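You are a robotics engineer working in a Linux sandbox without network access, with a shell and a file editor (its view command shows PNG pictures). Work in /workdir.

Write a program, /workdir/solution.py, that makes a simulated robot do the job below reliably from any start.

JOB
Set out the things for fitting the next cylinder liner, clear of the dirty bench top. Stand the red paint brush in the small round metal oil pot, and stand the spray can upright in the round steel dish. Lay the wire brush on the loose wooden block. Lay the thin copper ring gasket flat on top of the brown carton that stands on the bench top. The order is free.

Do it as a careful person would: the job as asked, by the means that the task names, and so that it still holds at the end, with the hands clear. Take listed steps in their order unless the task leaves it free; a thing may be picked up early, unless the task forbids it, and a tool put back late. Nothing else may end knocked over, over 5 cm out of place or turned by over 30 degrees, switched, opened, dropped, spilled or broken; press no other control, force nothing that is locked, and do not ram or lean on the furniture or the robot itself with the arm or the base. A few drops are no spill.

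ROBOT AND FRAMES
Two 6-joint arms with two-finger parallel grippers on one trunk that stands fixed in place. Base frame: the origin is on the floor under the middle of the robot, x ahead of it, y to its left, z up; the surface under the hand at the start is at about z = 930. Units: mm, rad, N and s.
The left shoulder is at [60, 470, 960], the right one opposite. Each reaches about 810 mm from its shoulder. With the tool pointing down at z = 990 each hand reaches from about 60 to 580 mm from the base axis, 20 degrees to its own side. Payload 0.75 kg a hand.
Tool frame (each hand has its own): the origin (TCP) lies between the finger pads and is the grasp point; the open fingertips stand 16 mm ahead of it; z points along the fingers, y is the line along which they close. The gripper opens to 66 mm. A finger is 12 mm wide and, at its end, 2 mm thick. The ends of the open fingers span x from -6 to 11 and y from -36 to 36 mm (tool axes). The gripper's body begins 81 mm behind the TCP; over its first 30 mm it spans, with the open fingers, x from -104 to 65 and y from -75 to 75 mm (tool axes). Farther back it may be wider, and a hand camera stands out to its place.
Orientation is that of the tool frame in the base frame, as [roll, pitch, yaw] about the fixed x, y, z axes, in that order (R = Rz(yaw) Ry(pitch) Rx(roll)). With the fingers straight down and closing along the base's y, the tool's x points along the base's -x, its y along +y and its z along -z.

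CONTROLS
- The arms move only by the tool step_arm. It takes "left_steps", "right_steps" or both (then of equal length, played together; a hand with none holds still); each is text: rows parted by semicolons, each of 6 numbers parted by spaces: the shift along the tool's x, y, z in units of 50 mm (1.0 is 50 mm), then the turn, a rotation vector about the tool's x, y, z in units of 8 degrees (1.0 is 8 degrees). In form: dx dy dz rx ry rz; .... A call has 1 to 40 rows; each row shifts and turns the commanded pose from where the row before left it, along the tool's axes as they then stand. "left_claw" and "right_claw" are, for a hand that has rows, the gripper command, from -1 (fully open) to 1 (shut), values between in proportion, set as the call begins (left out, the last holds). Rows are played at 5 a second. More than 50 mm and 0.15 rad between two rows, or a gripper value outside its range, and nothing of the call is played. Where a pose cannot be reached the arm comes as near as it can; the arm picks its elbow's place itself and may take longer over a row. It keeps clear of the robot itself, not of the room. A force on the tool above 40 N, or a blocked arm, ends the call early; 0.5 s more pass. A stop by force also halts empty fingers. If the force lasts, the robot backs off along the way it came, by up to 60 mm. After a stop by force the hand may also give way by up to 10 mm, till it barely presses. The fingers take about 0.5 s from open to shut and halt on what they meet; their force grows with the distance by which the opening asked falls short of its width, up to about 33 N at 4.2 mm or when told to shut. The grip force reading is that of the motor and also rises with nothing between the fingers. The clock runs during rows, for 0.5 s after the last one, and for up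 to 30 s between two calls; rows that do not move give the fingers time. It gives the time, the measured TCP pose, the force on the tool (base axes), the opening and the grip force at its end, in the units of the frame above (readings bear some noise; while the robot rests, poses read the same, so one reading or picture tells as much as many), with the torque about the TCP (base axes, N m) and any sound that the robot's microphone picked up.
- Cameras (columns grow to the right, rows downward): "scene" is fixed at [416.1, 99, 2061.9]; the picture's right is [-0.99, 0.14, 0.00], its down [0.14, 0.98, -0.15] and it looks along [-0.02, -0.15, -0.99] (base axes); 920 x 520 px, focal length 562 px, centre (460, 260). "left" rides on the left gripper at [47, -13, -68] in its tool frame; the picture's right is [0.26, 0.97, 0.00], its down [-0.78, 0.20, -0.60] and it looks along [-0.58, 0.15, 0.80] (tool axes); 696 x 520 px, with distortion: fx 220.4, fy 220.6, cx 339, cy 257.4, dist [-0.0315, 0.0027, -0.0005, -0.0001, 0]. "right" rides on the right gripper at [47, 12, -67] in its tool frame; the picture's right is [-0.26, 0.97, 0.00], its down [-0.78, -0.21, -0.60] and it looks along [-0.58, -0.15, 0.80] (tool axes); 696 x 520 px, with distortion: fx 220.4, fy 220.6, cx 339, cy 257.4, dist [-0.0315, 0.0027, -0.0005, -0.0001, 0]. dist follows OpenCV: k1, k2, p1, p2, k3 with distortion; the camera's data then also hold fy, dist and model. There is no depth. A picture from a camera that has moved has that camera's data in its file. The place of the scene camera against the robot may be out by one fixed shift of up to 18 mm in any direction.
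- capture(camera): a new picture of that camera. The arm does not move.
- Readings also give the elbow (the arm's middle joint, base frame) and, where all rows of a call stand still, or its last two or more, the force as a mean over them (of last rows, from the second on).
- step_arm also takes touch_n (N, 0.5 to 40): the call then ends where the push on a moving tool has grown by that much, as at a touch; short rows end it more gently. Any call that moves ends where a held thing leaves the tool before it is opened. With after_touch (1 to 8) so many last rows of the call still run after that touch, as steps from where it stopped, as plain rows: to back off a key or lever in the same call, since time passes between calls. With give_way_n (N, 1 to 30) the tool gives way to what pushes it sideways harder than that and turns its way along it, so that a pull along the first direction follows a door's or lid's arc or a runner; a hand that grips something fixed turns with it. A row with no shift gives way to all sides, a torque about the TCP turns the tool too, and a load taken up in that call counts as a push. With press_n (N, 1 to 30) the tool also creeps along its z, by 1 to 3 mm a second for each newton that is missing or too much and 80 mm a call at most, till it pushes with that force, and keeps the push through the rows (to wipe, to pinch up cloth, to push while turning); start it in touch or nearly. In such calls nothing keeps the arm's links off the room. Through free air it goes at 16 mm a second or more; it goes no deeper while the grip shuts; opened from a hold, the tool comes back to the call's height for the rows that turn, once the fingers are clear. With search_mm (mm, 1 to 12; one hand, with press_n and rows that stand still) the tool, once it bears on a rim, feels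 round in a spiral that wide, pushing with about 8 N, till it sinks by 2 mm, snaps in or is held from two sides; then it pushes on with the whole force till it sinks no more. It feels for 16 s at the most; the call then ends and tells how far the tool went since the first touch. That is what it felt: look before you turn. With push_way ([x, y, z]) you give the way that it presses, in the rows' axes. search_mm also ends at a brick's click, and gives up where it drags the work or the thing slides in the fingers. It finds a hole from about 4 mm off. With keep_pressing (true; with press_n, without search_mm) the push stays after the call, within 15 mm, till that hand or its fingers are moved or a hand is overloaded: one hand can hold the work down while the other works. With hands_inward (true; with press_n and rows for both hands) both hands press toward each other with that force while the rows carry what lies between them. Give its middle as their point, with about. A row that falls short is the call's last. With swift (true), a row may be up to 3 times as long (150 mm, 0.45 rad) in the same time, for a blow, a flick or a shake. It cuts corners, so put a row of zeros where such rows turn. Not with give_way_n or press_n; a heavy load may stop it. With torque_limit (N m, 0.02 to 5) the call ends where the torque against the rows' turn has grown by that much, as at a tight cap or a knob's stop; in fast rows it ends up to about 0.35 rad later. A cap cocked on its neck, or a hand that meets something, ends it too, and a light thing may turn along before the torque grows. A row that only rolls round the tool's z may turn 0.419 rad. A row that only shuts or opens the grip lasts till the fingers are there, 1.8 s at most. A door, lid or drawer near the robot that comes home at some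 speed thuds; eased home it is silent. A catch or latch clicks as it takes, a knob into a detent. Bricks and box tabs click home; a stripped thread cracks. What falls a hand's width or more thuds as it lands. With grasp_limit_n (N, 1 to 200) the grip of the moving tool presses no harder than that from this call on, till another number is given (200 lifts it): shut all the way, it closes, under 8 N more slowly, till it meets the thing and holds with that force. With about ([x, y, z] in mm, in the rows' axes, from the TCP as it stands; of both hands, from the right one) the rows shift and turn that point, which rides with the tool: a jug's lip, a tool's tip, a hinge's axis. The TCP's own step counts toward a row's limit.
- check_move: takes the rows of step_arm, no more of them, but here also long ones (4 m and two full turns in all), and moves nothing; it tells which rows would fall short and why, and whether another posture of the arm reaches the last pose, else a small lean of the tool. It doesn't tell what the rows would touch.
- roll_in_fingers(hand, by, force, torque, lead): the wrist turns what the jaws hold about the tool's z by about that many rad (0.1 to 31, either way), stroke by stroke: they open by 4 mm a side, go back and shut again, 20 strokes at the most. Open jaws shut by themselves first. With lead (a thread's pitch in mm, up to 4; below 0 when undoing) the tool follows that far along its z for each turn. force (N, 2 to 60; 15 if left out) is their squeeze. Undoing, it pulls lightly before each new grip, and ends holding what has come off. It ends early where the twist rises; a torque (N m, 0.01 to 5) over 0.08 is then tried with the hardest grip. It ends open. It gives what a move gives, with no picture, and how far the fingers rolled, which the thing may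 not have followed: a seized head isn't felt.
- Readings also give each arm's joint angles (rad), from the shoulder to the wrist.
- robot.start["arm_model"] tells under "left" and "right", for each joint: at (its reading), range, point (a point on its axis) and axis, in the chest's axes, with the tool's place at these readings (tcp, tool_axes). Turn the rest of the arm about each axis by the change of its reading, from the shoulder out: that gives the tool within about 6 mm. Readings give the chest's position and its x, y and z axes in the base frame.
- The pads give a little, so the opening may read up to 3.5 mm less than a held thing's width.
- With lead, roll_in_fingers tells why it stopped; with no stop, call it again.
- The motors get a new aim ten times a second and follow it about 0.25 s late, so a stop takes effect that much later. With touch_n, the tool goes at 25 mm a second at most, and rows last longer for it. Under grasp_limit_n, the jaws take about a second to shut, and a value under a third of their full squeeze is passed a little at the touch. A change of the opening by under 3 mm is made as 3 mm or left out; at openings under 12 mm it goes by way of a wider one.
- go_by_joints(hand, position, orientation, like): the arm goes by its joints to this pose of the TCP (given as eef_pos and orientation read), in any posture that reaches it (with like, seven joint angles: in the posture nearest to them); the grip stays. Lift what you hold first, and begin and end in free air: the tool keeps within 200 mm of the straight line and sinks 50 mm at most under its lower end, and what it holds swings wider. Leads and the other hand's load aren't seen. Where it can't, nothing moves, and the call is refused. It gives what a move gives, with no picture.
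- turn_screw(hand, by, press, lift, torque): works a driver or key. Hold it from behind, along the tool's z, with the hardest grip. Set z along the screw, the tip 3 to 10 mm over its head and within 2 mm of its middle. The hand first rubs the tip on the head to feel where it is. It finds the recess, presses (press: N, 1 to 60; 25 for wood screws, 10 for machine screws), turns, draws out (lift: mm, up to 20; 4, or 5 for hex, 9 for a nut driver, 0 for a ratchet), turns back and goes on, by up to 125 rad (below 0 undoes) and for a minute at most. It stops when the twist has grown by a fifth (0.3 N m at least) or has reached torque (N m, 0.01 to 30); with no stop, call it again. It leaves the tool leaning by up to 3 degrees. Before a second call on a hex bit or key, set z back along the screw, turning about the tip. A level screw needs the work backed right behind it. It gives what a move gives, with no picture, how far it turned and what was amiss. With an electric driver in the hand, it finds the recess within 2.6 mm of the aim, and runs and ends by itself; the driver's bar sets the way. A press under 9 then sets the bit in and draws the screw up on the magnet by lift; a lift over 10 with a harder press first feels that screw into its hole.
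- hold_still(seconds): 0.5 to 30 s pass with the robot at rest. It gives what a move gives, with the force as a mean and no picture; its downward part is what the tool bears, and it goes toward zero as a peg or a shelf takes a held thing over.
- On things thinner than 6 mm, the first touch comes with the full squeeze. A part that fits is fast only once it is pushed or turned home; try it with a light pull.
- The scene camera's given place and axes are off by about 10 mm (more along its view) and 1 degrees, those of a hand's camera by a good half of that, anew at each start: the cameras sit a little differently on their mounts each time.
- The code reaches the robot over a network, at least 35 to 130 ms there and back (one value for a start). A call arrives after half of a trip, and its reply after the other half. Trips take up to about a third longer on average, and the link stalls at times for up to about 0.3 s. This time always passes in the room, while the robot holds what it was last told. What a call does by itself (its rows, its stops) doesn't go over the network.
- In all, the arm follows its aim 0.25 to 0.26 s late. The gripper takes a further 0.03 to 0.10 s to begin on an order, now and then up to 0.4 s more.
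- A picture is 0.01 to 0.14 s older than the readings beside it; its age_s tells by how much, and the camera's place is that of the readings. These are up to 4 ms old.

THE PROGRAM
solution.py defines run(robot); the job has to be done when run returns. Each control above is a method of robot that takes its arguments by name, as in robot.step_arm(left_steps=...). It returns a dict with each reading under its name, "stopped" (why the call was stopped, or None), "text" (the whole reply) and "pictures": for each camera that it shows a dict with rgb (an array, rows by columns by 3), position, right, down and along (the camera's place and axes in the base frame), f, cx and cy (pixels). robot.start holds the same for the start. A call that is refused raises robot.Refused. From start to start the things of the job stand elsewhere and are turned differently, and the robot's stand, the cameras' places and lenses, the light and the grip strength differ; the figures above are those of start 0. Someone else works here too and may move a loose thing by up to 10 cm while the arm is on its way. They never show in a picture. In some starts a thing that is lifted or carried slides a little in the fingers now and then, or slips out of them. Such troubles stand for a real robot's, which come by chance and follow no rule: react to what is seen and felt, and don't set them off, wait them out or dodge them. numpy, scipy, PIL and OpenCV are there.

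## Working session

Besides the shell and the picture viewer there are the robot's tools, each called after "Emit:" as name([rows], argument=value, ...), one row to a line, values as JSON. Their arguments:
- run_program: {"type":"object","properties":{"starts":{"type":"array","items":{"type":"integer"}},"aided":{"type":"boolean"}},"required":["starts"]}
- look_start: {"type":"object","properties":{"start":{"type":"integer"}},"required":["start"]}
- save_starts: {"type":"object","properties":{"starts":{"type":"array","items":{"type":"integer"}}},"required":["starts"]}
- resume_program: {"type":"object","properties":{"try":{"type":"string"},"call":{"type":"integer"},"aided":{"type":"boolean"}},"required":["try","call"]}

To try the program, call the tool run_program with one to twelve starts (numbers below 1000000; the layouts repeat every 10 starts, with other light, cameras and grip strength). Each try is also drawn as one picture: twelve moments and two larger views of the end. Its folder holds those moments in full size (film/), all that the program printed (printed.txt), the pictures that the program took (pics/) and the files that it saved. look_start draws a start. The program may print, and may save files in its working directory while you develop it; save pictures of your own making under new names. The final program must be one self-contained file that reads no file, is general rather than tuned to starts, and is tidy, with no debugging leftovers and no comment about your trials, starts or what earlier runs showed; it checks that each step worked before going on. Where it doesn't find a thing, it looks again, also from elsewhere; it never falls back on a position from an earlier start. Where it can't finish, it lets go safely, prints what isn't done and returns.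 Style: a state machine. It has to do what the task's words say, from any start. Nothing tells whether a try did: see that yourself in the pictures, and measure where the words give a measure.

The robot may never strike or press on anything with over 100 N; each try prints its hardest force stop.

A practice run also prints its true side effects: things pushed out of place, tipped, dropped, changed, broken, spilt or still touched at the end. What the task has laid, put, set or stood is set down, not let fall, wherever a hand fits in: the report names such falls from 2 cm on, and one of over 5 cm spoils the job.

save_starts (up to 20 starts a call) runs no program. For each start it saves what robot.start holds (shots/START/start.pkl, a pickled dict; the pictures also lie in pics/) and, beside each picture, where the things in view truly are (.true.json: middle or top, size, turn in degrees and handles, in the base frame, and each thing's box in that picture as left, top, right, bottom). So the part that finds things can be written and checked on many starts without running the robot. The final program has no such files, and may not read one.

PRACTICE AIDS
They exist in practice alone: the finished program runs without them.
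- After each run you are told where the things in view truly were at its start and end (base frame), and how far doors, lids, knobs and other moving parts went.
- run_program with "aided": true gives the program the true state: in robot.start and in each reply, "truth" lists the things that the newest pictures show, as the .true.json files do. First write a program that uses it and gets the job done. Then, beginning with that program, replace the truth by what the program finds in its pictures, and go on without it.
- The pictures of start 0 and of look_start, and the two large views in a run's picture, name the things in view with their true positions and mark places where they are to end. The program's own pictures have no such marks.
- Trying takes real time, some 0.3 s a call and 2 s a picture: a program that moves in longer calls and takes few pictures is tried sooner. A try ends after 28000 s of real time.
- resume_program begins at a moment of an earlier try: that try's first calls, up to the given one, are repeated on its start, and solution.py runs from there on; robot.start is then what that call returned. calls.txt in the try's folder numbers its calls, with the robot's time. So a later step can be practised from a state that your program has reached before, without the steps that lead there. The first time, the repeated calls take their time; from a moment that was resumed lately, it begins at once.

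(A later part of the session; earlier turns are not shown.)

```bash
cd /workdir && cat src/50_sight.py
```

```text
# --------------------------------------------------------------------------
# Sight: finding the things in the pictures
# --------------------------------------------------------------------------

class Sight:
    """Takes pictures and keeps the world's poses up to date."""

    FLAT, FREE = np.array([6, 6, 0, 0, 0, 0.06]), np.array([8, 8, 0, 0.12, 0.12, 0.08])
    GONE, SEEN, SURE = -0.04, 0.03, 0.11    # merits that refute a pose, that bear it out, and that rule out a mishap
    PUSH, FALL = 170.0, 450.0               # how far a thing is sought after a push, and after a fall
    TOP = Grid((180, -700), (820, 700), 8.0)

    def __init__(self, robot, arms, calibration, world):
        self.robot, self.arms, self.calibration, self.world = robot, arms, calibration, world
        self.tints, self.missing = collections.defaultdict(list), list(THINGS)
        self.random = np.random.default_rng(0)

    def capture(self, arm=None):
        """A new view from an arm's camera, or from the scene camera."""
        camera = arm.side if arm else "scene"
        view = View(self.robot.capture(camera=camera)["pictures"][camera])
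        if arm:
            return view.at(arm.camera_pose(arm.read_joints(), arm.offsets, arm.mount))
        return view.at(self.calibration.scene_pose())

    def picture(self, arm=None, view=None):
        view = view or self.capture(arm)
        robot = Cover(view)
        for each in self.arms:
            fingers = apply(each.pose, finger_points(each.opening))
            for finger in np.split(fingers, 2):
                robot.hide(finger)
            if each is not arm:
                robot.hide_balls(*each.balls(each.joints))
        bench = on_plane(self.TOP.points[self.TOP.points[..., 0] > 330][None], BENCH)
        pixels = view.project(bench)
        bare = robot.with_things(self.world.poses).shows(bench, pixels)
        if bare.sum() > 300 or not self.tints[arm]:
            self.tints[arm].append(np.median(np.log(sample(view.rgb, pixels)[bare] + 12.0), 0))
        return Picture(view, np.median(self.tints[arm], 0).astype(np.float32), robot)

    def single_out(self, thing, pictures):
        """Let the other things hide what lies behind them."""
        others = {other: pose for other, pose in self.world.poses.items() if other is not thing}
        for picture in pictures:
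            picture.cover = picture.robot.with_things(others)

    @staticmethod
    def merit(thing, pictures, poses, scale=1.0, doubt=1.0):
        """How well each pose explains the pictures; what is hidden counts for nothing.

        A pose that was expected, rather than picked from many, calls for less doubt."""
        total = 0.0
        for picture in pictures:
            found, in_sight = picture.edge_score(LOOKS[thing], poses, scale)
            total += found - doubt * LOOKS[thing].doubt * in_sight + 0.2 * picture.colour_score(LOOKS[thing], poses)
        return total

    def refine(self, thing, pictures, pose, frame, spread, stiffness=0.002):
        """The pose that a search from coarse to fine finds near a pose, by moves of a frame.

        With no spread in height, the thing keeps resting on the same level."""
        def moved(trials):
            poses = frame @ from_vector(trials * spread) @ inverse(frame) @ pose
            if not spread[2]:
                poses[:, 2, 3] += thing.lowest(pose) - thing.lowest(poses)
            return poses

        mean, covariance, weights = np.zeros(6), np.eye(6), np.linspace(1, 0.2, 14)
        for scale in np.geomspace(6, 0.7, 2 + 2 * np.count_nonzero(spread)):
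            trials = np.r_[[mean], self.random.multivariate_normal(mean, covariance, 120)]
            merits = self.merit(thing, pictures, moved(trials), scale, 0.3) - stiffness * (trials ** 2).sum(1)
            best = trials[np.argsort(-merits)[:len(weights)]]
            previous, mean = mean, np.average(best, 0, weights)
            gaps = best - 0.4 * previous - 0.6 * mean
            covariance = 0.8 * (gaps.T * weights) @ gaps / weights.sum() + 0.1 * covariance
        return moved(mean[None])[0]

    def strewn(self, thing, pictures, attitude, places):
        """The poses over these places whose colours fit best, of a thing that rests in some attitude."""
        look, upright = LOOKS[thing], attitude[2, 2] > 0.999
        support = functools.partial(self.world.support, thing if upright else None)
        outline = apply(attitude, thing.hull)
        anchor = apply(attitude, look.spots[0, :3])[0] * (look.period > 0)
        resting = shift(-anchor[0], -anchor[1], -thing.lowest(attitude)) @ attitude
        if look.period:
            heights = support(places) + anchor[2] + resting[2, 3]
            places = places[np.max([picture.near(np.c_[places, heights], int(look.spots[0, 3]))
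                                    for picture in pictures], 0)]
        span = look.period if upright else 2 * np.pi
        poses, scores = [], []
        for angle in np.linspace(0, span, int(span * np.abs(outline[:, :2]).max() / 12) + 1, endpoint=False):
            batch = np.tile(turn_z(angle) @ resting, (len(places), 1, 1))
            batch[:, :2, 3] += places
            batch[:, 2, 3] += support(batch[:, :2, 3])
            score = sum(picture.colour_score(look, batch) for picture in pictures)
            best = np.argsort(-score)[:200 if span else 2500]
            poses.append(batch[best])
            scores.append(score[best])
        poses = np.concatenate(poses)[np.argsort(-np.concatenate(scores))[:2500]]
        return poses[self.world.has_room(thing, poses)]

    def refined(self, thing, pictures, poses, spread, count):
        """A few unlike poses of those that fit best, each refined."""
        results = []
        if len(poses):
            poses = poses[np.argsort(-self.merit(thing, pictures, poses, 6))]
        while len(poses) and len(results) < count:
            results.append(self.refine(thing, pictures, poses[0], shift(*apply(poses[0], thing.hull).mean(0)), spread))
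            marks = apply(poses, LOOKS[thing].edges[::12, :3])
            poses = poses[np.linalg.norm(marks - marks[0], axis=-1).max(1) > 25]
        return results

    def potted(self):
        """The poses in which the paint brush can stand in the pot."""
        return np.array([in_pot(self.world, side, 31 - 56 * np.tan(lean), lean) @ turn_x(face) @ BRUSH_FOOT
                         for side in np.radians(range(0, 360, 12)) for lean in np.radians([4, 15, 28, 40, 50])
                         for face in np.radians([0, 45, 90, 135])])

    def find(self, thing, pictures, reach):
        """Note where a thing is, within some reach of where it was; tells whether it is seen or at least not gone."""
        self.single_out(thing, pictures)
        look, last = LOOKS[thing], self.world.poses.get(thing)
        places = self.TOP.points[self.TOP.points[..., 0] > self.world.edge]
        flat = self.FLAT * [1, 1, 1, 1, 1, look.period and 100 / np.abs(thing.hull[:, :2]).max()]
        ranked = []

        def expect(pose, least, bonus):
            if self.merit(thing, pictures, pose[None], 1.5, 0.5)[0] > least:
                ranked.append((max(self.merit(thing, pictures, pose[None])[0], self.SEEN) + bonus, pose))

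        def consider(poses, spread, count, handicap=0.0):
            for pose in self.refined(thing, pictures, poses, spread, count):
                merit = self.merit(thing, pictures, pose[None])[0] - handicap
                if merit > self.SEEN:
                    ranked.append((merit, pose))

        if last is not None:
            places = places[np.linalg.norm(places - last[:2, 3], axis=1) < reach]
            spread, bonus = (flat, 0.06) if last[2, 2] > 0.99999 else (self.FREE / 2, 0.0)
            expect(self.refined(thing, pictures, last[None], spread, 1)[0], self.SEEN, bonus)
            if thing not in self.missing:
                expect(last, self.GONE, bonus + 0.015)
        strewn = self.strewn(thing, pictures, np.eye(4), places)
        raised = strewn[:, 2, 3] > BENCH + 1
        consider(strewn[~raised], flat, 3)
        consider(strewn[raised], flat, 2, 0.06 if last is None or last[2, 3] < BENCH + 10 else 0.0)
        if thing is PAINT_BRUSH and POT in self.world.poses:
            consider(self.potted(), self.FREE / 2, 2)
        if last is not None and reach > self.PUSH and all(rank < self.SURE for rank, _ in ranked):
            for roll, pitch in np.radians(look.mishaps):
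                consider(self.strewn(thing, pictures, turn_y(pitch) @ turn_x(roll), places), self.FREE, 1, 0.07)
        if ranked:
            self.world.poses[thing] = max(ranked, key=lambda option: option[0])[1]
        return bool(ranked)

    def seek(self, arm):
        """Look for what is missing from the scene and from a hand."""
        pictures = [self.picture(), self.picture(arm)]
        self.missing = [thing for thing in self.missing if not self.find(thing, pictures, np.inf)]

    def watch(self, thing, arm):
        """Look at a thing from the scene and from a hand till it lies still; gives how far it has moved.

        That is infinite if the thing is gone."""
        first = self.world.poses[thing]
        for _ in range(6):
            before = self.world.poses[thing]
            if not self.find(thing, [self.picture(), self.picture(arm)], self.PUSH):
                return np.inf
            if thing.moved(before, self.world.poses[thing]) < 5:
                break
            arm.rest(4)
        return thing.moved(first, self.world.poses[thing])

    def in_hand(self, thing, arm, grip, spread):
        """The pose of a held thing in the tool frame, or None if it is not there."""
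        pictures = [self.picture(), self.picture(arm)]
        self.single_out(thing, pictures)
        poses = np.array([arm.pose @ grip] + [self.refine(thing, pictures, arm.pose @ grip, arm.pose, wide * np.array(spread),
                                                          0.004 * wide ** 2) for wide in (1, 2)])
        merits = self.merit(thing, pictures, poses, 1.5, 0.3) + [0.05, 0, 0]
        return inverse(arm.pose) @ poses[merits.argmax()] if merits.max() > 0.05 else None

    def survey(self):
        """Look over the whole bench with the scene camera."""
        picture = self.picture()
        self.calibration.draw_chart(picture.view)
        self.world.edge = self.front_edge(picture)
        self.missing = [thing for thing in THINGS if not self.find(thing, [picture], self.FALL)]
        self.world.clutter = self.clutter(picture)

    def front_edge(self, picture):
        """Coming from the back, the first long straight step from the bench's light into the dark."""
        grid = Grid((140, -420), (440, 420), 1.5)
        pixels = grid.pixels(picture.view, BENCH)
        steps = np.gradient(cv2.blur(sample(picture.light, pixels), (3, 15)), axis=1)
        steps[~picture.robot.shows(on_plane(grid.points, BENCH), pixels)] = 0
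        strength = np.median(cv2.dilate(steps, np.ones((1, 5), np.uint8)), 0)
        last = np.flatnonzero(strength > 0.5 * strength.max())[-1]
        near = np.s_[max(last - 8, 0):last + 1]
        return np.average(grid.points[0, near, 0], weights=np.maximum(steps[:, near].mean(0), 1e-6) ** 2)

    def clutter(self, picture):
        """The view, and how many pixels each of its pixels is from any outline that no known thing explains."""
        smooth = cv2.medianBlur(picture.light, 3)
        slope = np.hypot(cv2.Scharr(smooth, -1, 1, 0), cv2.Scharr(smooth, -1, 0, 1)) / 32
        known = picture.robot.with_things({})
        for thing, pose in self.world.poses.items():
            known.hide(apply(pose, thing.hull))
        front = self.world.edge
        known.hide(on_plane([(x, y) for x in (front, front - 500) for y in (-1200, 1200)], BENCH))
        unknown = cv2.dilate(known.heights, np.ones((11, 11), np.uint8)) == 0
        outlines = (((slope > 0.12) | (smooth < -1.3)) & unknown).astype(np.uint8)
        _, labels, statistics, _ = cv2.connectedComponentsWithStats(outlines)
        large = outlines * (statistics[labels, cv2.CC_STAT_AREA] > 30)
        return picture.view, cv2.distanceTransform(1 - large, cv2.DIST_L2, 3)
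```

```bash
cd /workdir && cat src/60_errands.py
```

```text
# --------------------------------------------------------------------------
# Errands: the ways to grip each thing and to set it down
# --------------------------------------------------------------------------

PAD = shift(3, 0, 2)
BOTH_WAYS = (0.0, np.pi)


def grip_at(point, heading, tilt, roll=0.0):
    """The tool pose that has the middle of its pads at a point."""
    return tool_pose(point, heading, tilt, roll) @ inverse(PAD)


def kept_above(height, tool):
    """The tool pose, raised where its fingers would reach below a height."""
    return shift(z=max(height - apply(tool, finger_points(0))[:, 2].min(), 0)) @ tool


def likest(options, tool):
    """Of pairs of cost and tool pose, the pose that is nearest to another."""
    return min((pose for _, pose in options), key=lambda pose: apart(pose, tool))


@dataclass
class Plan:
    """One of an errand's grasps or goals, and the path that leads to the place before it."""

    cost: float = np.inf
    arm: Arm = None
    tool: np.ndarray = None
    path: np.ndarray = None
    outcome: np.ndarray = None      # the pose in which the thing is left


class Errand:
    """Grip a thing, carry it and set it down. Grasps and goals are tool poses, each with a cost."""

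    thing = target = None
    tries, needed = 6, True         # how often it is begun, and whether the job is undone without it
    opening = parting = Arm.OPEN    # of the fingers on their way in, and on their way out
    widths = None                   # the openings at which the fingers hold the thing
    hold = axis = None              # the point that they centre, and the thing's axis that they set straight
    play = None                     # how a lifted thing may shift and turn in them
    firm = 4.0                      # the shift below which it is taken not to have slid at all
    standoff = 70.0                 # how far behind the grasp the hand stops to look
    rises = (0,)                    # of the load above its goal
    halts = (10,)                   # the heights above it at which the hand is set right on its way down
    level = True                    # whether the load goes straight to its goal
    landing = (-2,)                 # and those that it then creeps through, to a little beyond the goal
    weight = 0.0                    # of the load, in N
    brushes = ()                    # what the load may touch on its way

    def __init__(self, world):
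        self.world = world
        self.roll = turn_x(np.pi / 2 * np.round(np.arctan2(*self.pose[2, 1:3]) / (np.pi / 2)))

    @property
    def pose(self):
        return self.world.poses[self.thing]

    def grasps(self):
        raise NotImplementedError

    def goals(self, tool, grip):
        raise NotImplementedError

    def poised(self, goal, grip, height):
        """The tool pose at some height on the way down to a goal."""
        return shift(z=height) @ goal

    def holds(self, arm):
        return not self.widths or self.widths[0] <= arm.opening <= self.widths[1]

    def seated(self, grip):
        """The thing's pose in the tool frame once the fingers have shut on it."""
        if self.hold is None:
            return grip
        hold, axis = apply(grip, self.hold)[0], grip[:3, self.axis]
        straightened = from_vector(np.r_[hold * [1, 0, 1], np.cross(axis, unit(axis * [1, 0, 1]))])
        return straightened @ shift(*-hold) @ grip

    def way_in(self, arm, tool):
        return arm.line(arm.solve(tool @ shift(z=-self.standoff)), tool)

    def plan_grasp(self, arms):
        """The cheapest grasp from which the thing can also be set down."""
        options = []
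        for arm, (cost, tool) in itertools.product(arms, self.grasps()):
            if arm.slack(arm.solve(tool)) > 0:
                near = (self.thing, BENCH) + self.brushes
                options.append((cost + self.world.strain(arm, self.way_in(arm, tool), self.opening, near), arm, tool))
        best = Plan()
        for cost, arm, tool in sorted(options, key=lambda option: option[0]):
            if cost >= best.cost:
                break
            way = self.way_in(arm, tool)
            carry = self.plan_carry(arm, way[-1], inverse(tool) @ self.pose, limit=best.cost - cost)
            if carry.arm:
                extra, path = self.world.reach(arm, way[0], self.opening)
                if cost + carry.cost + extra < best.cost:
                    best = Plan(cost + carry.cost + extra, arm, tool, path, carry.outcome)
        return best

    def plan_carry(self, arm, joints, grip, goals=None, limit=np.inf):
        """The cheapest goal for the thing as it lies in the fingers."""
        world, tool, load = self.world, arm.forward(joints), (self.thing, grip)
        near, width = (self.thing, self.target, BENCH), np.mean(self.widths or self.opening)
        options = [(cost + world.strain(arm, self.way_in(arm, goal), self.parting, near), goal)
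                   for cost, goal in goals or self.goals(tool, grip) if arm.slack(arm.solve(goal)) > 0]
        best, inward = Plan(limit), unit((arm.shoulder - tool[:3, 3]) * [1, 1, 0])
        for cost, goal in sorted(options, key=lambda option: option[0]):
            climb = self.thing.lowest(goal @ grip) - self.thing.lowest(tool @ grip)
            for slope, rise in itertools.product((0, 0.8), self.rises):
                total = cost + 3 * slope + (rise - self.rises[0]) / 10
                if total >= best.cost:
                    continue
                lifted = shift(*max(climb + rise, 0) * (UP + slope * inward)) @ tool
                poised = self.poised(goal, grip, rise)
                lift, lower = arm.line(joints, lifted), arm.line(arm.solve(poised), goal)
                total += world.strain(arm, lift, width, near + self.brushes, load if slope else None)
                total += world.strain(arm, lower, width, near, load)
                if total >= best.cost:
                    continue
                if self.level:
                    stops = between(lifted @ grip, poised @ grip, np.linspace(0.2, 1, 5)) @ inverse(grip)
                    way = arm.line(lift[-1], *stops)
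                    total += world.strain(arm, way, width, self.brushes, load)
                else:
                    extra, way = world.route(arm, lift[-1], lower[0], width, load)
                    total += extra
                total += 0.5 * np.abs(lower[0] - joints).max()
                if total < best.cost:
                    best = Plan(total, arm, goal, np.r_[lift, way], goal @ grip)
        return best if best.arm else Plan()


class StandCan(Errand):
    """The can is too wide for the fingers, so they take its collar from the side, below the button."""

    thing, target, widths, standoff, rises, weight = CAN, DISH, (28.0, 46.0), 80.0, (50, 65, 80), 3.0
    hold, axis, play, halts = (0, 0, 184.0), 2, (5, 1, 5, 0.02, 0.03, 0.02), (44, 10)
    tilts = (0.7, 0.9, 1.1, 1.3)

    def grasps(self):
        return [(3 * abs(tilt - 1.1) + (roll > 0), self.pose @ grip_at(self.hold, heading, tilt, roll))
                for heading in np.radians(range(0, 360, 15)) for tilt in self.tilts for roll in BOTH_WAYS]

    def goals(self, tool, grip):
        floor = shift(*self.world.poses[DISH][:3, 3] + FLOORS[DISH] * UP)
        return [(0.0, floor @ turn_z(angle) @ inverse(grip)) for angle in np.radians(range(0, 360, 15))]


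class RightCan(StandCan):
    """A can that has fallen over is raised by its collar about its base."""

    target, tries, rises, halts, weight, brushes = None, 3, (6,), (6,), 1.5, (BENCH, DISH)
    tilts = (1.1, 1.3, 1.55, 1.8, 2.0)

    def goals(self, tool, grip):
        x, y = (tool @ grip)[:2, 3]
        return [(np.hypot(*aside) / 20, shift(x + aside[0], y + aside[1], BENCH) @ turn_z(angle) @ inverse(grip))
                for aside in np.r_[[(0, 0)], circle(60, 6)] for angle in np.radians(range(0, 360, 30))]


class StandPaintBrush(Errand):
    """The brush is turned bristles down and pressed, nearly upright, against the pot's wall."""

    thing, target, widths, level, rises, opening, parting = PAINT_BRUSH, POT, (8.0, 28.0), False, (78,), 44.0, 40.0
    hold, axis, play, halts, landing = (-35.0, 0, 6.5), 0, (5, 1, 2, 0.01, 0.03, 0.02), (73, 14), (8, -2)
    asides, tilts = (0,), range(-45, 46, 15)
    FOOT, LEAN = 25.5, np.radians(4)

    def grasps(self):
        handle, floor = self.pose @ shift(*self.hold), self.thing.lowest(self.pose)
        return [(3 * abs(tilt - 0.3) + abs(aside) / 10,
                 kept_above(floor + 0.5, handle @ turn_x(face) @ grip_at((aside, 0, 0), 0, tilt, roll)))
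                for aside in self.asides for tilt in np.radians(self.tilts) for roll in BOTH_WAYS for face in BOTH_WAYS]

    def goals(self, tool, grip):
        return [(0.0, in_pot(self.world, side, self.FOOT, self.LEAN) @ turn_x(face) @ BRUSH_FOOT @ inverse(grip))
                for side in np.radians(range(0, 360, 15)) for face in BOTH_WAYS]

    def poised(self, goal, grip, height):
        outward = unit(-(goal @ grip)[:2, 0])
        return shift(*outward * np.interp(height, (8, 14, 78), (5, -6, -16)), height) @ goal


class LayWireBrush(Errand):
    """The brush is held across its head, where it balances, and laid along the block as it lay."""

    thing, target, weight, rises, leans = WIRE_BRUSH, BLOCK, 1.3, (25, 45, 60, 90), (0,)
    hold, axis, play, firm, landing = (30.0, 0, 20.0), 0, (4, 1, 4, 0.02, 0.04, 0.02), 2.0, (-6,)

    def __init__(self, world):
        super().__init__(world)
        width = np.ptp(apply(self.roll, self.thing.hull)[:, 1])
        self.widths, self.opening, self.parting = (width - 12, width + 6), width + 20, width + 10

    def grasps(self):
        (x, y, _), (_, _, back) = apply(self.pose, [self.hold, (self.hold[0], 0, 33)])
        head, floor = shift(x, y, back - 2) @ turn_z(bearing(self.pose[:, 0])), self.thing.lowest(self.pose)
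        return [(2 * abs(tilt) + 30 * abs(lean), kept_above(floor + 2, head @ turn_x(lean) @ grip_at((0, 0, 0), 0, tilt, roll)))
                for lean in self.leans for tilt in np.radians(range(-60, 61, 15)) for roll in BOTH_WAYS]

    def goals(self, tool, grip):
        lying = shift(-15, -apply(self.roll, self.hold)[0, 1], BLOCK.height - self.thing.lowest(self.roll)) @ self.roll
        return [(abs(aside) / 3, self.world.poses[BLOCK] @ turn_z(way) @ shift(y=aside) @ lying @ inverse(grip))
                for way in BOTH_WAYS for aside in (0, -4, 4, -8, 8)]


class Shifting(Errand):
    """Where no grasp leads to its goal, a thing is first moved toward the shoulder that is nearest to that goal."""

    tries, level, rises, halts, landing = 3, True, (10, 45), (8,), (-2,)
    HANDY = 400.0

    def __init__(self, world):
        super().__init__(world)
        shoulder = min(world.shoulders, key=lambda place: np.linalg.norm(place - world.poses[self.target][:3, 3]))
        lying = shift(*self.pose[:2, 3], BENCH - self.thing.lowest(self.roll)) @ turn_z(bearing(self.pose[:, 0]))
        self.places = []
        for step, angle in itertools.product(np.r_[circle(70, 8), circle(130, 12), circle(190, 12)], (0, -0.7, 0.7)):
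            place = shift(*step) @ lying @ turn_z(angle) @ self.roll
            outline = apply(place, self.thing.hull)
            room = min(world.distance(outline, (self.thing, BENCH)).min(), outline[:, 0].min() - world.edge + 15)
            if room > 25:
                cost = abs(np.linalg.norm(place[:3, 3] - shoulder) - self.HANDY) / 15 + 8 * ramp(room, 90, 25)
                self.places.append((cost + abs(angle), place))

    def goals(self, tool, grip):
        return [(cost, place @ inverse(grip)) for cost, place in self.places]

    def poised(self, goal, grip, height):
        return shift(z=height) @ goal


class ShiftPaintBrush(Shifting, StandPaintBrush):
    asides, tilts = (0, -28), range(-60, 61, 15)


class ShiftWireBrush(Shifting, LayWireBrush):
    leans = (0, -0.3, 0.3)


class DrawRingOut(Errand):
    """The ring is too thin to lift off the bench, so it is first slid part way over the edge."""

    thing, widths, opening, parting, rises, landing = RING, (4.0, 14.0), 30.0, 30.0, (4,), (0,)
    halts, brushes = (), (BENCH, CARTON, BLOCK)
    BAND, OVERHANG = 91.0, 42.0

    def grasps(self):
        options = []
        for side in np.radians(range(0, 360, 20)):
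            x, y, z = apply(self.pose, [self.BAND * np.cos(side), self.BAND * np.sin(side), 0])[0]
            outward = bearing([x, y] - self.pose[:2, 3])
            if z < BENCH + 4 and x > self.world.edge + 2:
                options += [(4 * abs(wrap(outward - np.pi)) + 3 * abs(tilt),
                             kept_above(BENCH - 2, grip_at((x, y, BENCH), outward + np.pi / 2, tilt, roll)))
                            for tilt in np.radians(range(-40, 41, 20)) for roll in BOTH_WAYS]
        return options

    def goals(self, tool, grip):
        x, y, _ = (tool @ grip)[:3, 3]
        return [(abs(aside) / 10, shift(self.world.edge + 96 - self.OVERHANG - x, aside) @ tool)
                for aside in (0, -30, 30, -70, 70)]


class FlattenRing(DrawRingOut):
    """A ring that leans on something is hooked at its low side and drawn off it."""

    tries, widths, rises = 3, None, (0,)

    def goals(self, tool, grip):
        downhill = unit(self.pose[:2, 2] * np.sign(self.pose[2, 2]))
        ends = [(cost, shift(*way * downhill)) for cost, way in enumerate((90, 65, 40))]
        return [(cost, end @ tool) for cost, end in ends if (end @ self.pose)[0, 3] > self.world.edge + 70]


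class LayRing(Errand):
    """The overhanging band is pinched by its faces; the fingers stay beside the carton as they lay it."""

    thing, target, widths, opening, parting = RING, CARTON, (-1.0, 5.0), 36.0, 52.0
    standoff, rises, landing, play, firm = 45.0, (30, 45), (0,), (3, 1, 3, 0.05, 0.06, 0.02), 0.0
    HOLD, PITCH = 97.5, np.radians(4)

    def grasps(self):
        middle = shift(*self.pose[:2, 3], BENCH + 1)
        return [(3 * abs(heading), middle @ turn_z(heading) @ grip_at((-self.HOLD, 0, 0), 0, np.pi / 2, roll))
                for heading in np.radians(range(-30, 31, 10)) for roll in (np.pi / 2, -np.pi / 2)]

    def seated(self, grip):
        return shift(y=-grip[1, 3]) @ grip

    def goals(self, tool, grip):
        roll = np.pi / 2 * np.sign(tool[2, 1])
        return [(6 * abs(askew), self.world.poses[CARTON] @ turn_z(side + askew)
                 @ grip_at((-95 / np.cos(askew) - 19, 0, CARTON.height + 12), 0, np.pi / 2 - self.PITCH, roll))
                for side in np.radians(range(0, 360, 90)) for askew in np.radians(range(-30, 31, 10))]


class CentreRing(Errand):
    """From beside the carton, the fingertips push the ring's overhanging rim in till it is nearly flush."""

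    thing, target, tries, needed, opening, parting = RING, CARTON, 3, False, 20.0, 20.0
    standoff, halts, landing, brushes = 45.0, (), (0,), (CARTON,)
    GAP = 3.0

    def __init__(self, world):
        super().__init__(world)
        sides = world.poses[CARTON] @ turn_z(np.radians([0, 90, 180, 270]))
        self.side = min(sides, key=lambda side: (inverse(side) @ self.pose)[0, 3])

    def reach(self, tool):
        """How far inward the fingertips stand, in the frame of the side."""
        return apply(inverse(self.side) @ tool, finger_points(self.opening)[[0, 4]])[:, 0].max()

    def grasps(self):
        x, y, _ = (inverse(self.side) @ self.pose)[:3, 3]
        tools = [(2 * abs(tilt - 0.15) + 2 * abs(lean),
                  self.side @ shift(0, y, CARTON.height - 7) @ turn_x(lean) @ tool_pose((0, 0, 0), 0, tilt, roll) @ shift(z=-16))
                 for tilt in (-0.3, -0.1, 0.15, 0.4) for lean in (0, -0.25, 0.25) for roll in BOTH_WAYS]
        return [(cost, shift(*(x - 106 - self.reach(tool)) * self.side[:3, 0]) @ tool) for cost, tool in tools]

    def goals(self, tool, grip):
        return [(0.0, shift(*(-95 - self.GAP - self.reach(tool)) * self.side[:3, 0]) @ tool)]


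def next_for_can(world, pose, dish):
    if pose[2, 2] < 0.9:
        return RightCan
    return StandCan if np.linalg.norm((pose - dish)[:2, 3]) > 40 else None


def next_for_wire_brush(world, pose, block):
    aside = apply(inverse(block) @ pose, LayWireBrush.hold)[0]
    return LayWireBrush if WIRE_BRUSH.lowest(pose) < BENCH + 25 or abs(aside[0]) > 95 or abs(aside[1]) > 20 else None


def next_for_ring(world, pose, carton):
    if RING.lowest(pose) > BENCH + 55:
        return CentreRing if np.abs((inverse(carton) @ pose)[:2, 3]).max() > 9 else None
    if pose[2, 2] < 0.97:
        return FlattenRing
    return LayRing if world.edge + 96 - pose[0, 3] > 30 else DrawRingOut


def next_for_paint_brush(world, pose, pot):
    foot = (pose @ inverse(BRUSH_FOOT) - pot)[:3, 3]
    return StandPaintBrush if np.hypot(*foot[:2]) > 44 or foot[2] > 40 or pose[2, 0] > -0.4 else None


MAKESHIFTS = {StandPaintBrush: ShiftPaintBrush, LayWireBrush: ShiftWireBrush}
JOB = [(CAN, DISH, next_for_can), (WIRE_BRUSH, BLOCK, next_for_wire_brush),
       (RING, CARTON, next_for_ring), (PAINT_BRUSH, POT, next_for_paint_brush)]
```

```bash
cd /workdir && cat src/80_machine.py; cat dev/harness.py dev/trace.py dev/sm.sh dev/x5.py dev/xcommon.py
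```

```text
# --------------------------------------------------------------------------
# The state machine
# --------------------------------------------------------------------------

class State(enum.Enum):
    (SURVEY, CALIBRATE, SEARCH, CHOOSE, APPROACH, GRASP, CARRY, SET_DOWN, RELEASE,
     RECOVER, PUT_BACK, FINISH, END) = range(13)


class Machine:
    """Each state is the method of its name, which gives the next state. A setback leads to RECOVER."""

    FAST, STEADY, SLOW, CREEP = 36.0, 18.0, 9.0, 3.0    # mm a row
    PATIENCE = 20                                       # setbacks after which no more is begun
    DETOUR = 10.0                                       # the cost of setting a thing down and gripping it anew
    # Reach from the shoulder, height over the bench, and the hand's heading, tilt and roll in degrees.
    STANCES = [(340, 250, 0, 0, 0), (370, 165, 0, 0, 80), (390, 155, 0, 0, -80),
               (440, 160, 35, 45, 0), (450, 165, -35, 45, 0), (420, 155, 0, 0, 0)]
    LOOKOUT = (420, 270, 0, 45, 0)

    def __init__(self, robot):
        self.robot = robot
        self.arms = [Arm(robot, "left"), Arm(robot, "right")]
        self.world, self.calibration = World(self.arms), Calibration(robot, self.arms)
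        self.sight = Sight(robot, self.arms, self.calibration, self.world)
        self.tries = collections.Counter()
        self.errand = self.plan = self.arm = None
        self.source = self.grip = None      # the load's pose before it was taken, and in the tool frame

    def run(self, state=State.SURVEY):
        while state is not State.END:
            try:
                state = getattr(self, state.name.lower())()
            except (Setback, self.robot.Refused) as setback:
                print(f"Setback in {state.name}: {setback}")
                self.tries[State.RECOVER] += 1
                state = State.RECOVER if self.tries[State.RECOVER] < self.PATIENCE + 10 else State.FINISH

    # ---- moves and checks that the states share

    def move(self, pace, *poses):
        path = self.arm.line(self.arm.goal, *poses)
        if self.arm.slack(path) < -0.05:
            raise Setback(f"the {self.arm.side} hand cannot get there")
        self.arm.follow(path, pace)

    def park(self, arm):
        """Bring an empty hand out of the scene camera's way."""
        parked = arm.drawn_in(1.15 * arm.outward)
        if np.abs(arm.goal - parked).max() > 0.05:
            path = self.world.reach(arm, parked, arm.opening)[1] if self.world.clutter else None
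            if path is None:
                path = arm.swing(arm.goal, arm.goal + 2 * arm.LEAN_BACK, arm.drawn_in(arm.goal[0]), parked)
            arm.trims[:] = 0
            arm.follow(path, self.FAST, opening=max(arm.opening, 30))
        if not arm.synchronised:
            arm.synchronise()

    def visit(self, arm, stance, swings):
        """Take up a stance at the freest of some inward swings, if any is free."""
        reach, height, *angles = stance
        pose = tool_pose((reach, 0, BENCH + height - arm.shoulder[2]), *np.radians(angles))
        ends = [arm.solve(shift(*arm.shoulder) @ turn_z(-swing * arm.outward) @ pose) for swing in swings]
        _, path = min((self.world.reach(arm, end, arm.OPEN, margin=35) for end in ends),
                      key=lambda way: round(way[0], 0))
        if path is not None:
            arm.follow(path, self.FAST, opening=arm.OPEN)
            arm.rest()
        return path is not None

    def uncalibrated(self):
        return [arm for arm in self.arms if self.calibration.count(arm) < 4]

    def errands(self):
        """The next errand for each thing that is not yet in its place."""
        poses = self.world.poses
        kinds = [next_for(self.world, poses[thing], poses[target]) for thing, target, next_for in JOB
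                 if thing not in self.sight.missing and target not in self.sight.missing]
        return [kind(self.world) for kind in kinds if kind]

    def planned(self, errand):
        if self.tries[type(errand)] >= errand.tries or self.tries[State.RECOVER] >= self.PATIENCE:
            return Plan()
        return errand.plan_grasp([arm for arm in self.arms if self.calibration.count(arm) > 1])

    def holding(self):
        """Whether the load is still in the fingers; notes how it lies there now."""
        errand, arm = self.errand, self.arm
        grip = self.grip if errand.holds(arm) else None
        if grip is not None and errand.play:
            grip = self.sight.in_hand(errand.thing, arm, grip, errand.play)
        if grip is not None and np.linalg.norm((grip @ inverse(self.grip))[:3, 3]) < errand.firm:
            grip = self.grip
        self.grip, self.world.poses[errand.thing] = grip, self.source if grip is None else arm.pose @ grip
        return grip is not None

    def check_hold(self):
        if not self.holding():
            raise Setback(f"the {self.errand.thing.name} has slipped out")

    def withdraw(self):
        """Draw the hand back along its fingers, as far as the arm has room."""
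        errand, arm = self.errand, self.arm
        for distance in errand.standoff * np.array([1, 0.6, 0.3]):
            path = arm.line(arm.goal, arm.forward(arm.goal) @ shift(z=-distance))
            centres, radii = arm.balls(path)
            rooms = (self.world.distance(centres) - radii).min(1)
            if arm.slack(path) > -0.05 and rooms.min() > min(rooms[0], 0) - 3:
                return arm.follow(path, self.SLOW)

    # ---- the states

    def survey(self):
        self.errand = None
        for arm in self.arms:
            self.park(arm)
        self.sight.survey()
        if any(self.tries[arm] < 3 for arm in self.uncalibrated()):
            return State.CALIBRATE
        return State.SEARCH if self.sight.missing and self.tries[State.SEARCH] < 4 else State.CHOOSE

    def calibrate(self):
        arm = min(self.uncalibrated(), key=self.tries.__getitem__)
        swings = np.roll([0.5, 0.7, 0.3, 0.9, 1.1, 0.1, -0.1], -2 * self.tries[arm])
        self.tries[arm] += 1
        for stance in self.STANCES:
            if self.visit(arm, stance, swings):
                self.calibration.add(arm, self.sight.capture(arm))
        return State.SURVEY

    def search(self):
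        """Look for what is missing with the hands' cameras, from several sides."""
        self.tries[State.SEARCH] += 1
        for arm in self.arms:
            for swing in (0.0, 0.5, 1.0):
                if self.sight.missing and self.visit(arm, self.LOOKOUT, [swing]):
                    self.sight.seek(arm)
            self.park(arm)
        return State.CHOOSE

    def choose(self):
        for errand in self.errands():
            self.errand, self.plan = errand, self.planned(errand)
            if type(errand) in MAKESHIFTS and self.plan.cost > self.DETOUR and self.tries[type(errand)] < errand.tries:
                makeshift = MAKESHIFTS[type(errand)](self.world)
                first = self.planned(makeshift)
                if first.arm:
                    then = self.planned(type(errand)(self.world.supposing(errand.thing, first.outcome)))
                    if first.cost + self.DETOUR + then.cost <= self.plan.cost:
                        self.errand, self.plan = makeshift, first
            if self.plan.arm:
                self.tries[type(self.errand)] += 1
                self.arm = self.plan.arm
                return State.APPROACH
        return State.FINISH

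    def approach(self):
        errand, arm = self.errand, self.arm
        arm.trims[:] = 0
        arm.follow(self.plan.path, self.FAST, opening=errand.opening)
        return State.GRASP if self.sight.watch(errand.thing, arm) < 12 else State.SURVEY

    def grasp(self):
        errand, arm = self.errand, self.arm
        tool = likest(errand.grasps(), self.plan.tool)
        self.move(self.SLOW, tool @ shift(z=-22))
        arm.settle()
        if self.sight.watch(errand.thing, arm) > 7:
            self.withdraw()
            return State.SURVEY
        self.move(2 * self.CREEP, likest(errand.grasps(), tool))
        arm.settle(tries=2)
        if errand.widths:
            arm.rest(3, opening=0)
            if not errand.holds(arm):
                raise Setback(f"the fingers missed the {errand.thing.name}")
        self.source, self.grip = errand.pose, errand.seated(inverse(arm.pose) @ errand.pose)
        self.tries[State.CARRY] = 0
        return State.CARRY

    def carry(self):
        errand, arm = self.errand, self.arm
        self.tries[State.CARRY] += 1
        if self.tries[State.CARRY] > 4:
            return State.PUT_BACK
        if errand.target and self.sight.watch(errand.target, arm) == np.inf:
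            return State.PUT_BACK
        self.plan, planned = errand.plan_carry(arm, arm.goal, self.grip), self.grip
        if not self.plan.arm:
            return State.PUT_BACK
        arm.burden = errand.weight
        arm.follow(self.plan.path, self.SLOW if errand.level else self.STEADY)
        self.check_hold()
        moved = self.sight.watch(errand.target, arm) if errand.target and errand.widths else 0
        return State.SET_DOWN if max(moved, apart(planned, self.grip, 100)) < 15 else State.CARRY

    def set_down(self):
        errand, arm = self.errand, self.arm
        goal = likest(errand.goals(arm.pose, self.grip), self.plan.tool)
        for height in errand.halts:
            self.move(self.SLOW, errand.poised(goal, self.grip, height))
            arm.settle(2.0, tries=3)
        if errand.halts:
            self.check_hold()
            goal = likest(errand.goals(arm.pose, self.grip), goal)
        try:
            self.move(self.CREEP, *(errand.poised(goal, self.grip, height) for height in errand.landing))
        except Setback:
            if apart(arm.pose, goal, 0) > 8:
                raise
        self.world.let_go(errand.thing, goal @ self.grip)
        return State.RELEASE

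    def release(self):
        self.grip, self.arm.burden = None, 0.0
        self.arm.rest(3, opening=self.errand.parting)
        self.withdraw()
        return State.SURVEY

    def recover(self):
        """Go on with a load that is still held; otherwise get the hand clear and look at everything anew."""
        if self.grip is not None and self.errand.widths and self.holding():
            return State.CARRY
        if self.errand:
            errand, self.grip, self.arm.burden = self.errand, None, 0.0
            with contextlib.suppress(Setback):
                self.arm.rest(3, opening=errand.opening)
                self.withdraw()
        return State.SURVEY

    def put_back(self):
        """Set the load down where it was taken from, or else on what lies under it."""
        errand, arm = self.errand, self.arm
        plan = errand.plan_carry(arm, arm.goal, self.grip, [(0.0, self.source @ inverse(self.grip))])
        goal = arm.forward(arm.goal)
        goal = shift(z=errand.thing.lowest(self.source) - errand.thing.lowest(goal @ self.grip)) @ goal
        if plan.arm and self.tries[State.CARRY] < 7:
            arm.follow(plan.path, self.SLOW)
            goal = plan.tool
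        with contextlib.suppress(Setback):
            self.move(self.CREEP, goal)
        self.world.let_go(errand.thing, arm.pose @ self.grip)
        return State.RELEASE

    def finish(self):
        undone = {errand.thing for errand in self.errands() if errand.needed}
        for thing, target, _ in JOB:
            if thing in self.sight.missing or target in self.sight.missing:
                print(f"Not done: the {thing.name} or the {target.name} was not found.")
            elif thing in undone:
                print(f"Not done: the {thing.name} is not in its place at the {target.name}.")
        return State.END


def run(robot):
    Machine(robot).run()


# ---- development harness (not part of the final program)
import pickle as _pickle, sys as _sys, traceback as _tb, time as _time
np.set_printoptions(precision=2, suppress=True, linewidth=220)
class _Recorder:
    def __init__(s, robot):
        s._r = robot; s.Refused = robot.Refused; s.start = robot.start; s.log = [('start', {}, s._slim(robot.start))]; s.known = {}
        s._note(robot.start)
    def _slim(s, r):
        e = {k: v for k, v in r.items() if k not in ('pictures', 'text')}
        e['pictures'] = {c: dict(p) for c, p in r.get('pictures', {}).items()}
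        return e
    def _note(s, r):
        for t in r.get('truth', []) or []: s.known[t['name']] = t
    def __getattr__(s, name):
        def call(**k):
            try: r = getattr(s._r, name)(**k)
            except s.Refused as e:
                s.log.append((name, k, {'refused': str(e)})); raise
            e = s._slim(r); e['mark'] = s.__dict__.get('mark'); s.log.append((name, k, e)); s._note(r); return r
        return call
_OUT = []
def say(*a):
    _OUT.append(' '.join(str(x) for x in a))
def _wrap(main):
    def run(robot):
        rec = _Recorder(robot); t0 = _time.process_time()
        try: main(rec)
        except Exception:
            say(_tb.format_exc()); print(_tb.format_exc()[-1200:])
        finally:
            say('cpu', _time.process_time() - t0)
            _pickle.dump(rec.log, open('log.pkl', 'wb')); open('notes.txt', 'w').write('\n'.join(_OUT) + '\n')
    return run

import io as _io, os as _os, json as _json, glob as _glob, types as _types
_SNAPS={}; _BIG={}
_NAMES={'paint brush':PAINT_BRUSH,'oil pot':POT,'spray can':CAN,'steel parts dish':DISH,'wire brush':WIRE_BRUSH,'wooden block':BLOCK,'copper gasket':RING,'liner seals box':CARTON}
_TNAME={v:k for k,v in _NAMES.items()}
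class _P(_pickle.Pickler):
    def persistent_id(s,o):
        if isinstance(o,_Recorder): return ('robot',)
        if isinstance(o,Thing): return ('thing',o.name)
        if isinstance(o,State): return ('state',o.name)
        if isinstance(o,type) and globals().get(o.__name__) is o and o.__module__==__name__: return ('class',o.__name__)
        if isinstance(o,np.ndarray) and o.size>100000:
            _BIG[id(o)]=o; return ('big',id(o))
class _U(_pickle.Unpickler):
    def persistent_load(s,k):
        if k[0]=='robot': return s.robot
        if k[0]=='big': return s.big[k[1]]
        if k[0]=='class': return globals()[k[1]]
        if k[0]=='state': return State[k[1]]
        return [t for t in list(globals().values()) if isinstance(t,Thing) and t.name==k[1]][0]
def _snap(m,name):
    b=_io.BytesIO(); _P(b).dump(m); _SNAPS[len(m.robot.log)-1+m.robot.base]=(name,b.getvalue(),dict(m.robot.known))
def _desc(robot,th,P):
    c=apply(P,[0,0,(199 if th is CAN else th.height)/2])[0]; s='%s %s yaw %d tilt %d'%(th.name,c.round().astype(int).tolist(),np.degrees(bearing(P[:,0])),np.degrees(np.arccos(min(P[2,2],1))))
    t=robot.known.get(_TNAME[th])
    if t: s+='  ERR %s true yaw %s tilt %s z %s'%((c-t['centre']).round().astype(int).tolist(),t['yaw'],t['tilt'],t['foot_top_z'])
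    return s
def _trace():
    def wrap_state(name):
        f=getattr(Machine,name)
        def g(self):
            say('==',name,len(self.robot.log)-1+self.robot.base,type(self.errand).__name__,self.arm.side if self.arm else '')
            self.robot.mark=(name,type(self.errand).__name__); _snap(self,name); t=_time.process_time()
            try:
                r=f(self)
                if name in('choose','carry') and self.plan: say('    plan cost %.1f'%self.plan.cost,'cpu %.1f'%(_time.process_time()-t))
                return r
            except Setback as e:
                say('!! SETBACK',name,e); raise
        setattr(Machine,name,g)
    for s in State:
        if hasattr(Machine,s.name.lower()): wrap_state(s.name.lower())
    play=Arm.play
    def p(a,stops,**k):
        try: return play(a,stops,**k)
        finally:
            P=a.pose; T=a.forward(stops[-1]); a.robot.log[-1][2]['model']=dict(side=a.side,pose=P,goal=np.array(stops[-1]),aim=a.solve(a.aim),read=a.read_joints(),trend=a.trend.copy(),trim=a.trims.copy(),burden=a.burden,offsets=a.offsets.copy(),rows=len(stops))
            say('  ',len(a.robot.log)-1+a.robot.base,a.side[0],len(stops),'t',a.reading['time_s'],P[:3,3].round(1),'err',(P[:3,3]-T[:3,3]).round(1),np.degrees(to_vector(P@inverse(T))[3:]).round(1),'F',a.read('wrist_force'),'w',a.opening,a.read('grasp_force'),a.reading.get('stopped') or '',a.reading.get('sound',''))
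    Arm.play=p
    find=Sight.find
    def f(s,thing,pictures,reach):
        last=s.world.poses.get(thing); before={t.name:p for t,p in s.world.poses.items()}; ok=find(s,thing,pictures,reach); P=s.world.poses.get(thing)
        m=s.merit(thing,pictures,P[None])[0] if P is not None else -1
        s.robot.log[-1][2].setdefault('finds',[]).append(dict(thing=thing.name,merit=m,pose=P,last=last,poses=before,edge=s.world.edge,scene=s.calibration.scene_pose(),ok=ok))
        if not ok: say('    find m %.2f moved 999'%m,thing.name,'NOT FOUND')
        elif len(pictures)>1 or last is None or thing.moved(last,P)>3 or m<0.1: say('    find m %.2f'%m,'moved %.0f'%(thing.moved(last,P) if last is not None else -1),_desc(s.robot,thing,P))
        return ok
    Sight.find=f
    in_hand=Sight.in_hand
    def h(s,thing,arm,grip,spread):
        g=in_hand(s,thing,arm,grip,spread); s.robot.log[-1][2]['in_hand']=dict(thing=thing.name,before=grip,after=g,tool=arm.pose,poses={t.name:p for t,p in s.world.poses.items()})
        say('    in_hand expected',_desc(s.robot,thing,arm.pose@grip))
        if g is None: say('    in_hand GONE')
        elif g is not grip: say('    in_hand seen    ',_desc(s.robot,thing,arm.pose@g))
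        return g
    Sight.in_hand=h
    add=Calibration.add
    def a(s,arm,view):
        r=add(s,arm,view)
        if not r: say('    sighting failed')
        return r
    Calibration.add=a
_trace()
def main(robot):
    robot.base=0
    if 'arm_model' not in robot.start or robot.start['time_s']>0:
        cfg=_json.load(open('/workdir/dev/resume.json')); snaps,big=_pickle.load(open(_glob.glob('/workdir/runs/'+cfg['run']+'*')[0]+'/snaps.pkl','rb'))
        name,data,known=snaps[cfg['call']]; u=_U(_io.BytesIO(data)); u.robot=robot; u.big=big; m=u.load(); robot.known.update(known); robot.base=cfg['call']
        go=(lambda: experiment(m)) if 'experiment' in globals() else (lambda: m.run(State[name.upper()]))
    else:
        m=Machine(robot); go=m.run
    try: go()
    finally:
        _pickle.dump(dict(scene=m.calibration.scene_pose(),arms={a.side:(a.offsets,a.mount,a.lens) for a in m.arms}),open('cal.pkl','wb'))
        if _SNAPS: _pickle.dump((_SNAPS,_BIG),open('snaps.pkl','wb'))
run=_wrap(main)
#!/bin/bash
# brief of runs: sm.sh 015
for d in /workdir/runs/$1*; do echo "#### $(basename $d)"; grep -v -E '^ +[0-9]+ [lr] ' $d/notes.txt | awk '/== choose/{f=1} f' | awk '/^== approach/{printf "%s%s/%s(%s) ", "\n", $4,$5,$3; next} /^== (search|recover|put_back|calibrate)/{printf "[%s %s] ", $2,$3; next} /SETBACK|GONE|Traceback|Error/{printf "{%s} ", substr($0,1,90); next} /find m/{ if ($5>12 || $3<0.0) printf "\n      %s", substr($0,5,135); next} /^cpu/{print "\n" $0}'; done

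def until(m,state,stop):
    while state is not stop: state=getattr(m,state.name.lower())()
def experiment(m):
    JOB[:]=JOB[1:2]
    for lean in (0.3,-0.3):
        ShiftWireBrush.leans=(lean,)
        m.errand=ShiftWireBrush(m.world); m.plan=m.planned(m.errand); m.arm=m.plan.arm
        until(m,State.APPROACH,State.CHOOSE)
    m.choose(); until(m,State.APPROACH,State.CARRY); arm=m.arm
    P=arm.pose@m.grip; best=max((1,-1),key=lambda s:arm.slack(arm.solve(P@shift(y=-12*s)@turn_x(0.8*s)@shift(y=12*s)@inverse(m.grip))))
    F=P@shift(y=-12*best)
    m.move(m.SLOW,*[shift(z=6)@F@turn_x(a*best)@inverse(F)@arm.forward(arm.goal) for a in(0.2,0.4,0.6,0.8)])
    m.grip=None; arm.rest(5,opening=66); m.withdraw()
    m.run(State.SURVEY)


def d2r(*a): return np.radians(a[0]) if len(a)==1 else np.radians(a)
class X:
    def __init__(s, robot):
        s.robot=robot; s.L=Arm(robot,'left'); s.R=Arm(robot,'right'); s.cal=Calibration([s.L,s.R])
    def rep(s,a,tag,target=None):
        P=a.pose; e='' if target is None else 'err %s %s'%((P[:3,3]-target[:3,3]).round(1),np.degrees(to_vector(P@inverse(target))[3:]).round(1))
        say(len(s.robot.log)-1,tag,a.side[0],'t',a.reading['time_s'],P[:3,3].round(1),e,'F',a.read('wrist_force'),'w',a.opening,a.read('grasp_force'),a.trouble() or '')
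    def swing(s,a,T,pace=35,tag='swing',**k):
        q=a.solve(T) if T.shape==(4,4) else T
        if a.slack(q)<0: say('LIMIT',tag,np.degrees(q))
        a.trim=a.trim*0; a.play(a.swing_path(a.goal,q,pace),**k); s.rep(a,tag,a.forward(q))
    def line(s,a,T,pace=20,tag='line',**k):
        p=a.line_path(a.goal,T,pace)
        if min(a.slack(q) for q in p)<0: say('LIMIT',tag,np.degrees(p[-1]))
        a.play(p,**k); s.rep(a,tag,T)
    def settle(s,a,tol=1.5):
        n=len(s.robot.log); a.settle(tol); s.rep(a,'settle%d'%(len(s.robot.log)-n),a.forward(a.goal))
    def grip(s,a,w,rows=1,**k):
        a.play([a.goal]*rows,opening=w,**k); s.rep(a,'grip')
    def look(s,a):
        v=View(s.robot.capture(camera=a.side)['pictures'][a.side]); return v.at(a.camera_pose(a.read_joints(),a.offsets,a.mount))
    def scene(s):
        v=View(s.robot.capture(camera='scene')['pictures']['scene']); return v.at(s.cal.scene_pose()) if s.cal.given is not None else v
    def truth(s,n): return s.robot.known[n]
    def park(s,a):
        s.line(a,shift(z=1200-a.pose[2,3])@a.forward(a.goal),30)
        h=a.outward*1.15
        s.swing(a,tool_pose(np.r_[a.shoulder[:2]+240*np.array([np.cos(h),np.sin(h)]),1235],h,0.25),tag='park')
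    def calibrate(s,a,poses):
        for p,dh,tilt,roll in poses:
            h=np.arctan2(p[1]-a.shoulder[1],p[0]-a.shoulder[0])
            s.swing(a,tool_pose(p,h+d2r(dh),d2r(tilt),d2r(roll)),tag='cal')
            a.play([a.goal])
            t=_time.process_time(); ok=s.cal.add(a,s.look(a)); say('  cal',ok,np.degrees(a.offsets),a.mount[:3],np.degrees(a.mount[3:]),s.cal.values[:3],round(_time.process_time()-t,1))
    LEFT=[((400,470,1180),0,0,0),((420,400,1090),0,0,80),((430,330,1080),0,0,-80),((480,330,1080),35,45,0),((460,250,1090),-35,45,0),((380,200,1080),0,0,0)]
    RIGHT=[((380,-150,1215),0,0,0),((400,-100,1090),0,0,80),((400,-100,1080),0,0,-80),((480,-130,1080),35,45,0),((480,-130,1090),-35,45,0),((380,-60,1080),0,0,0)]
```

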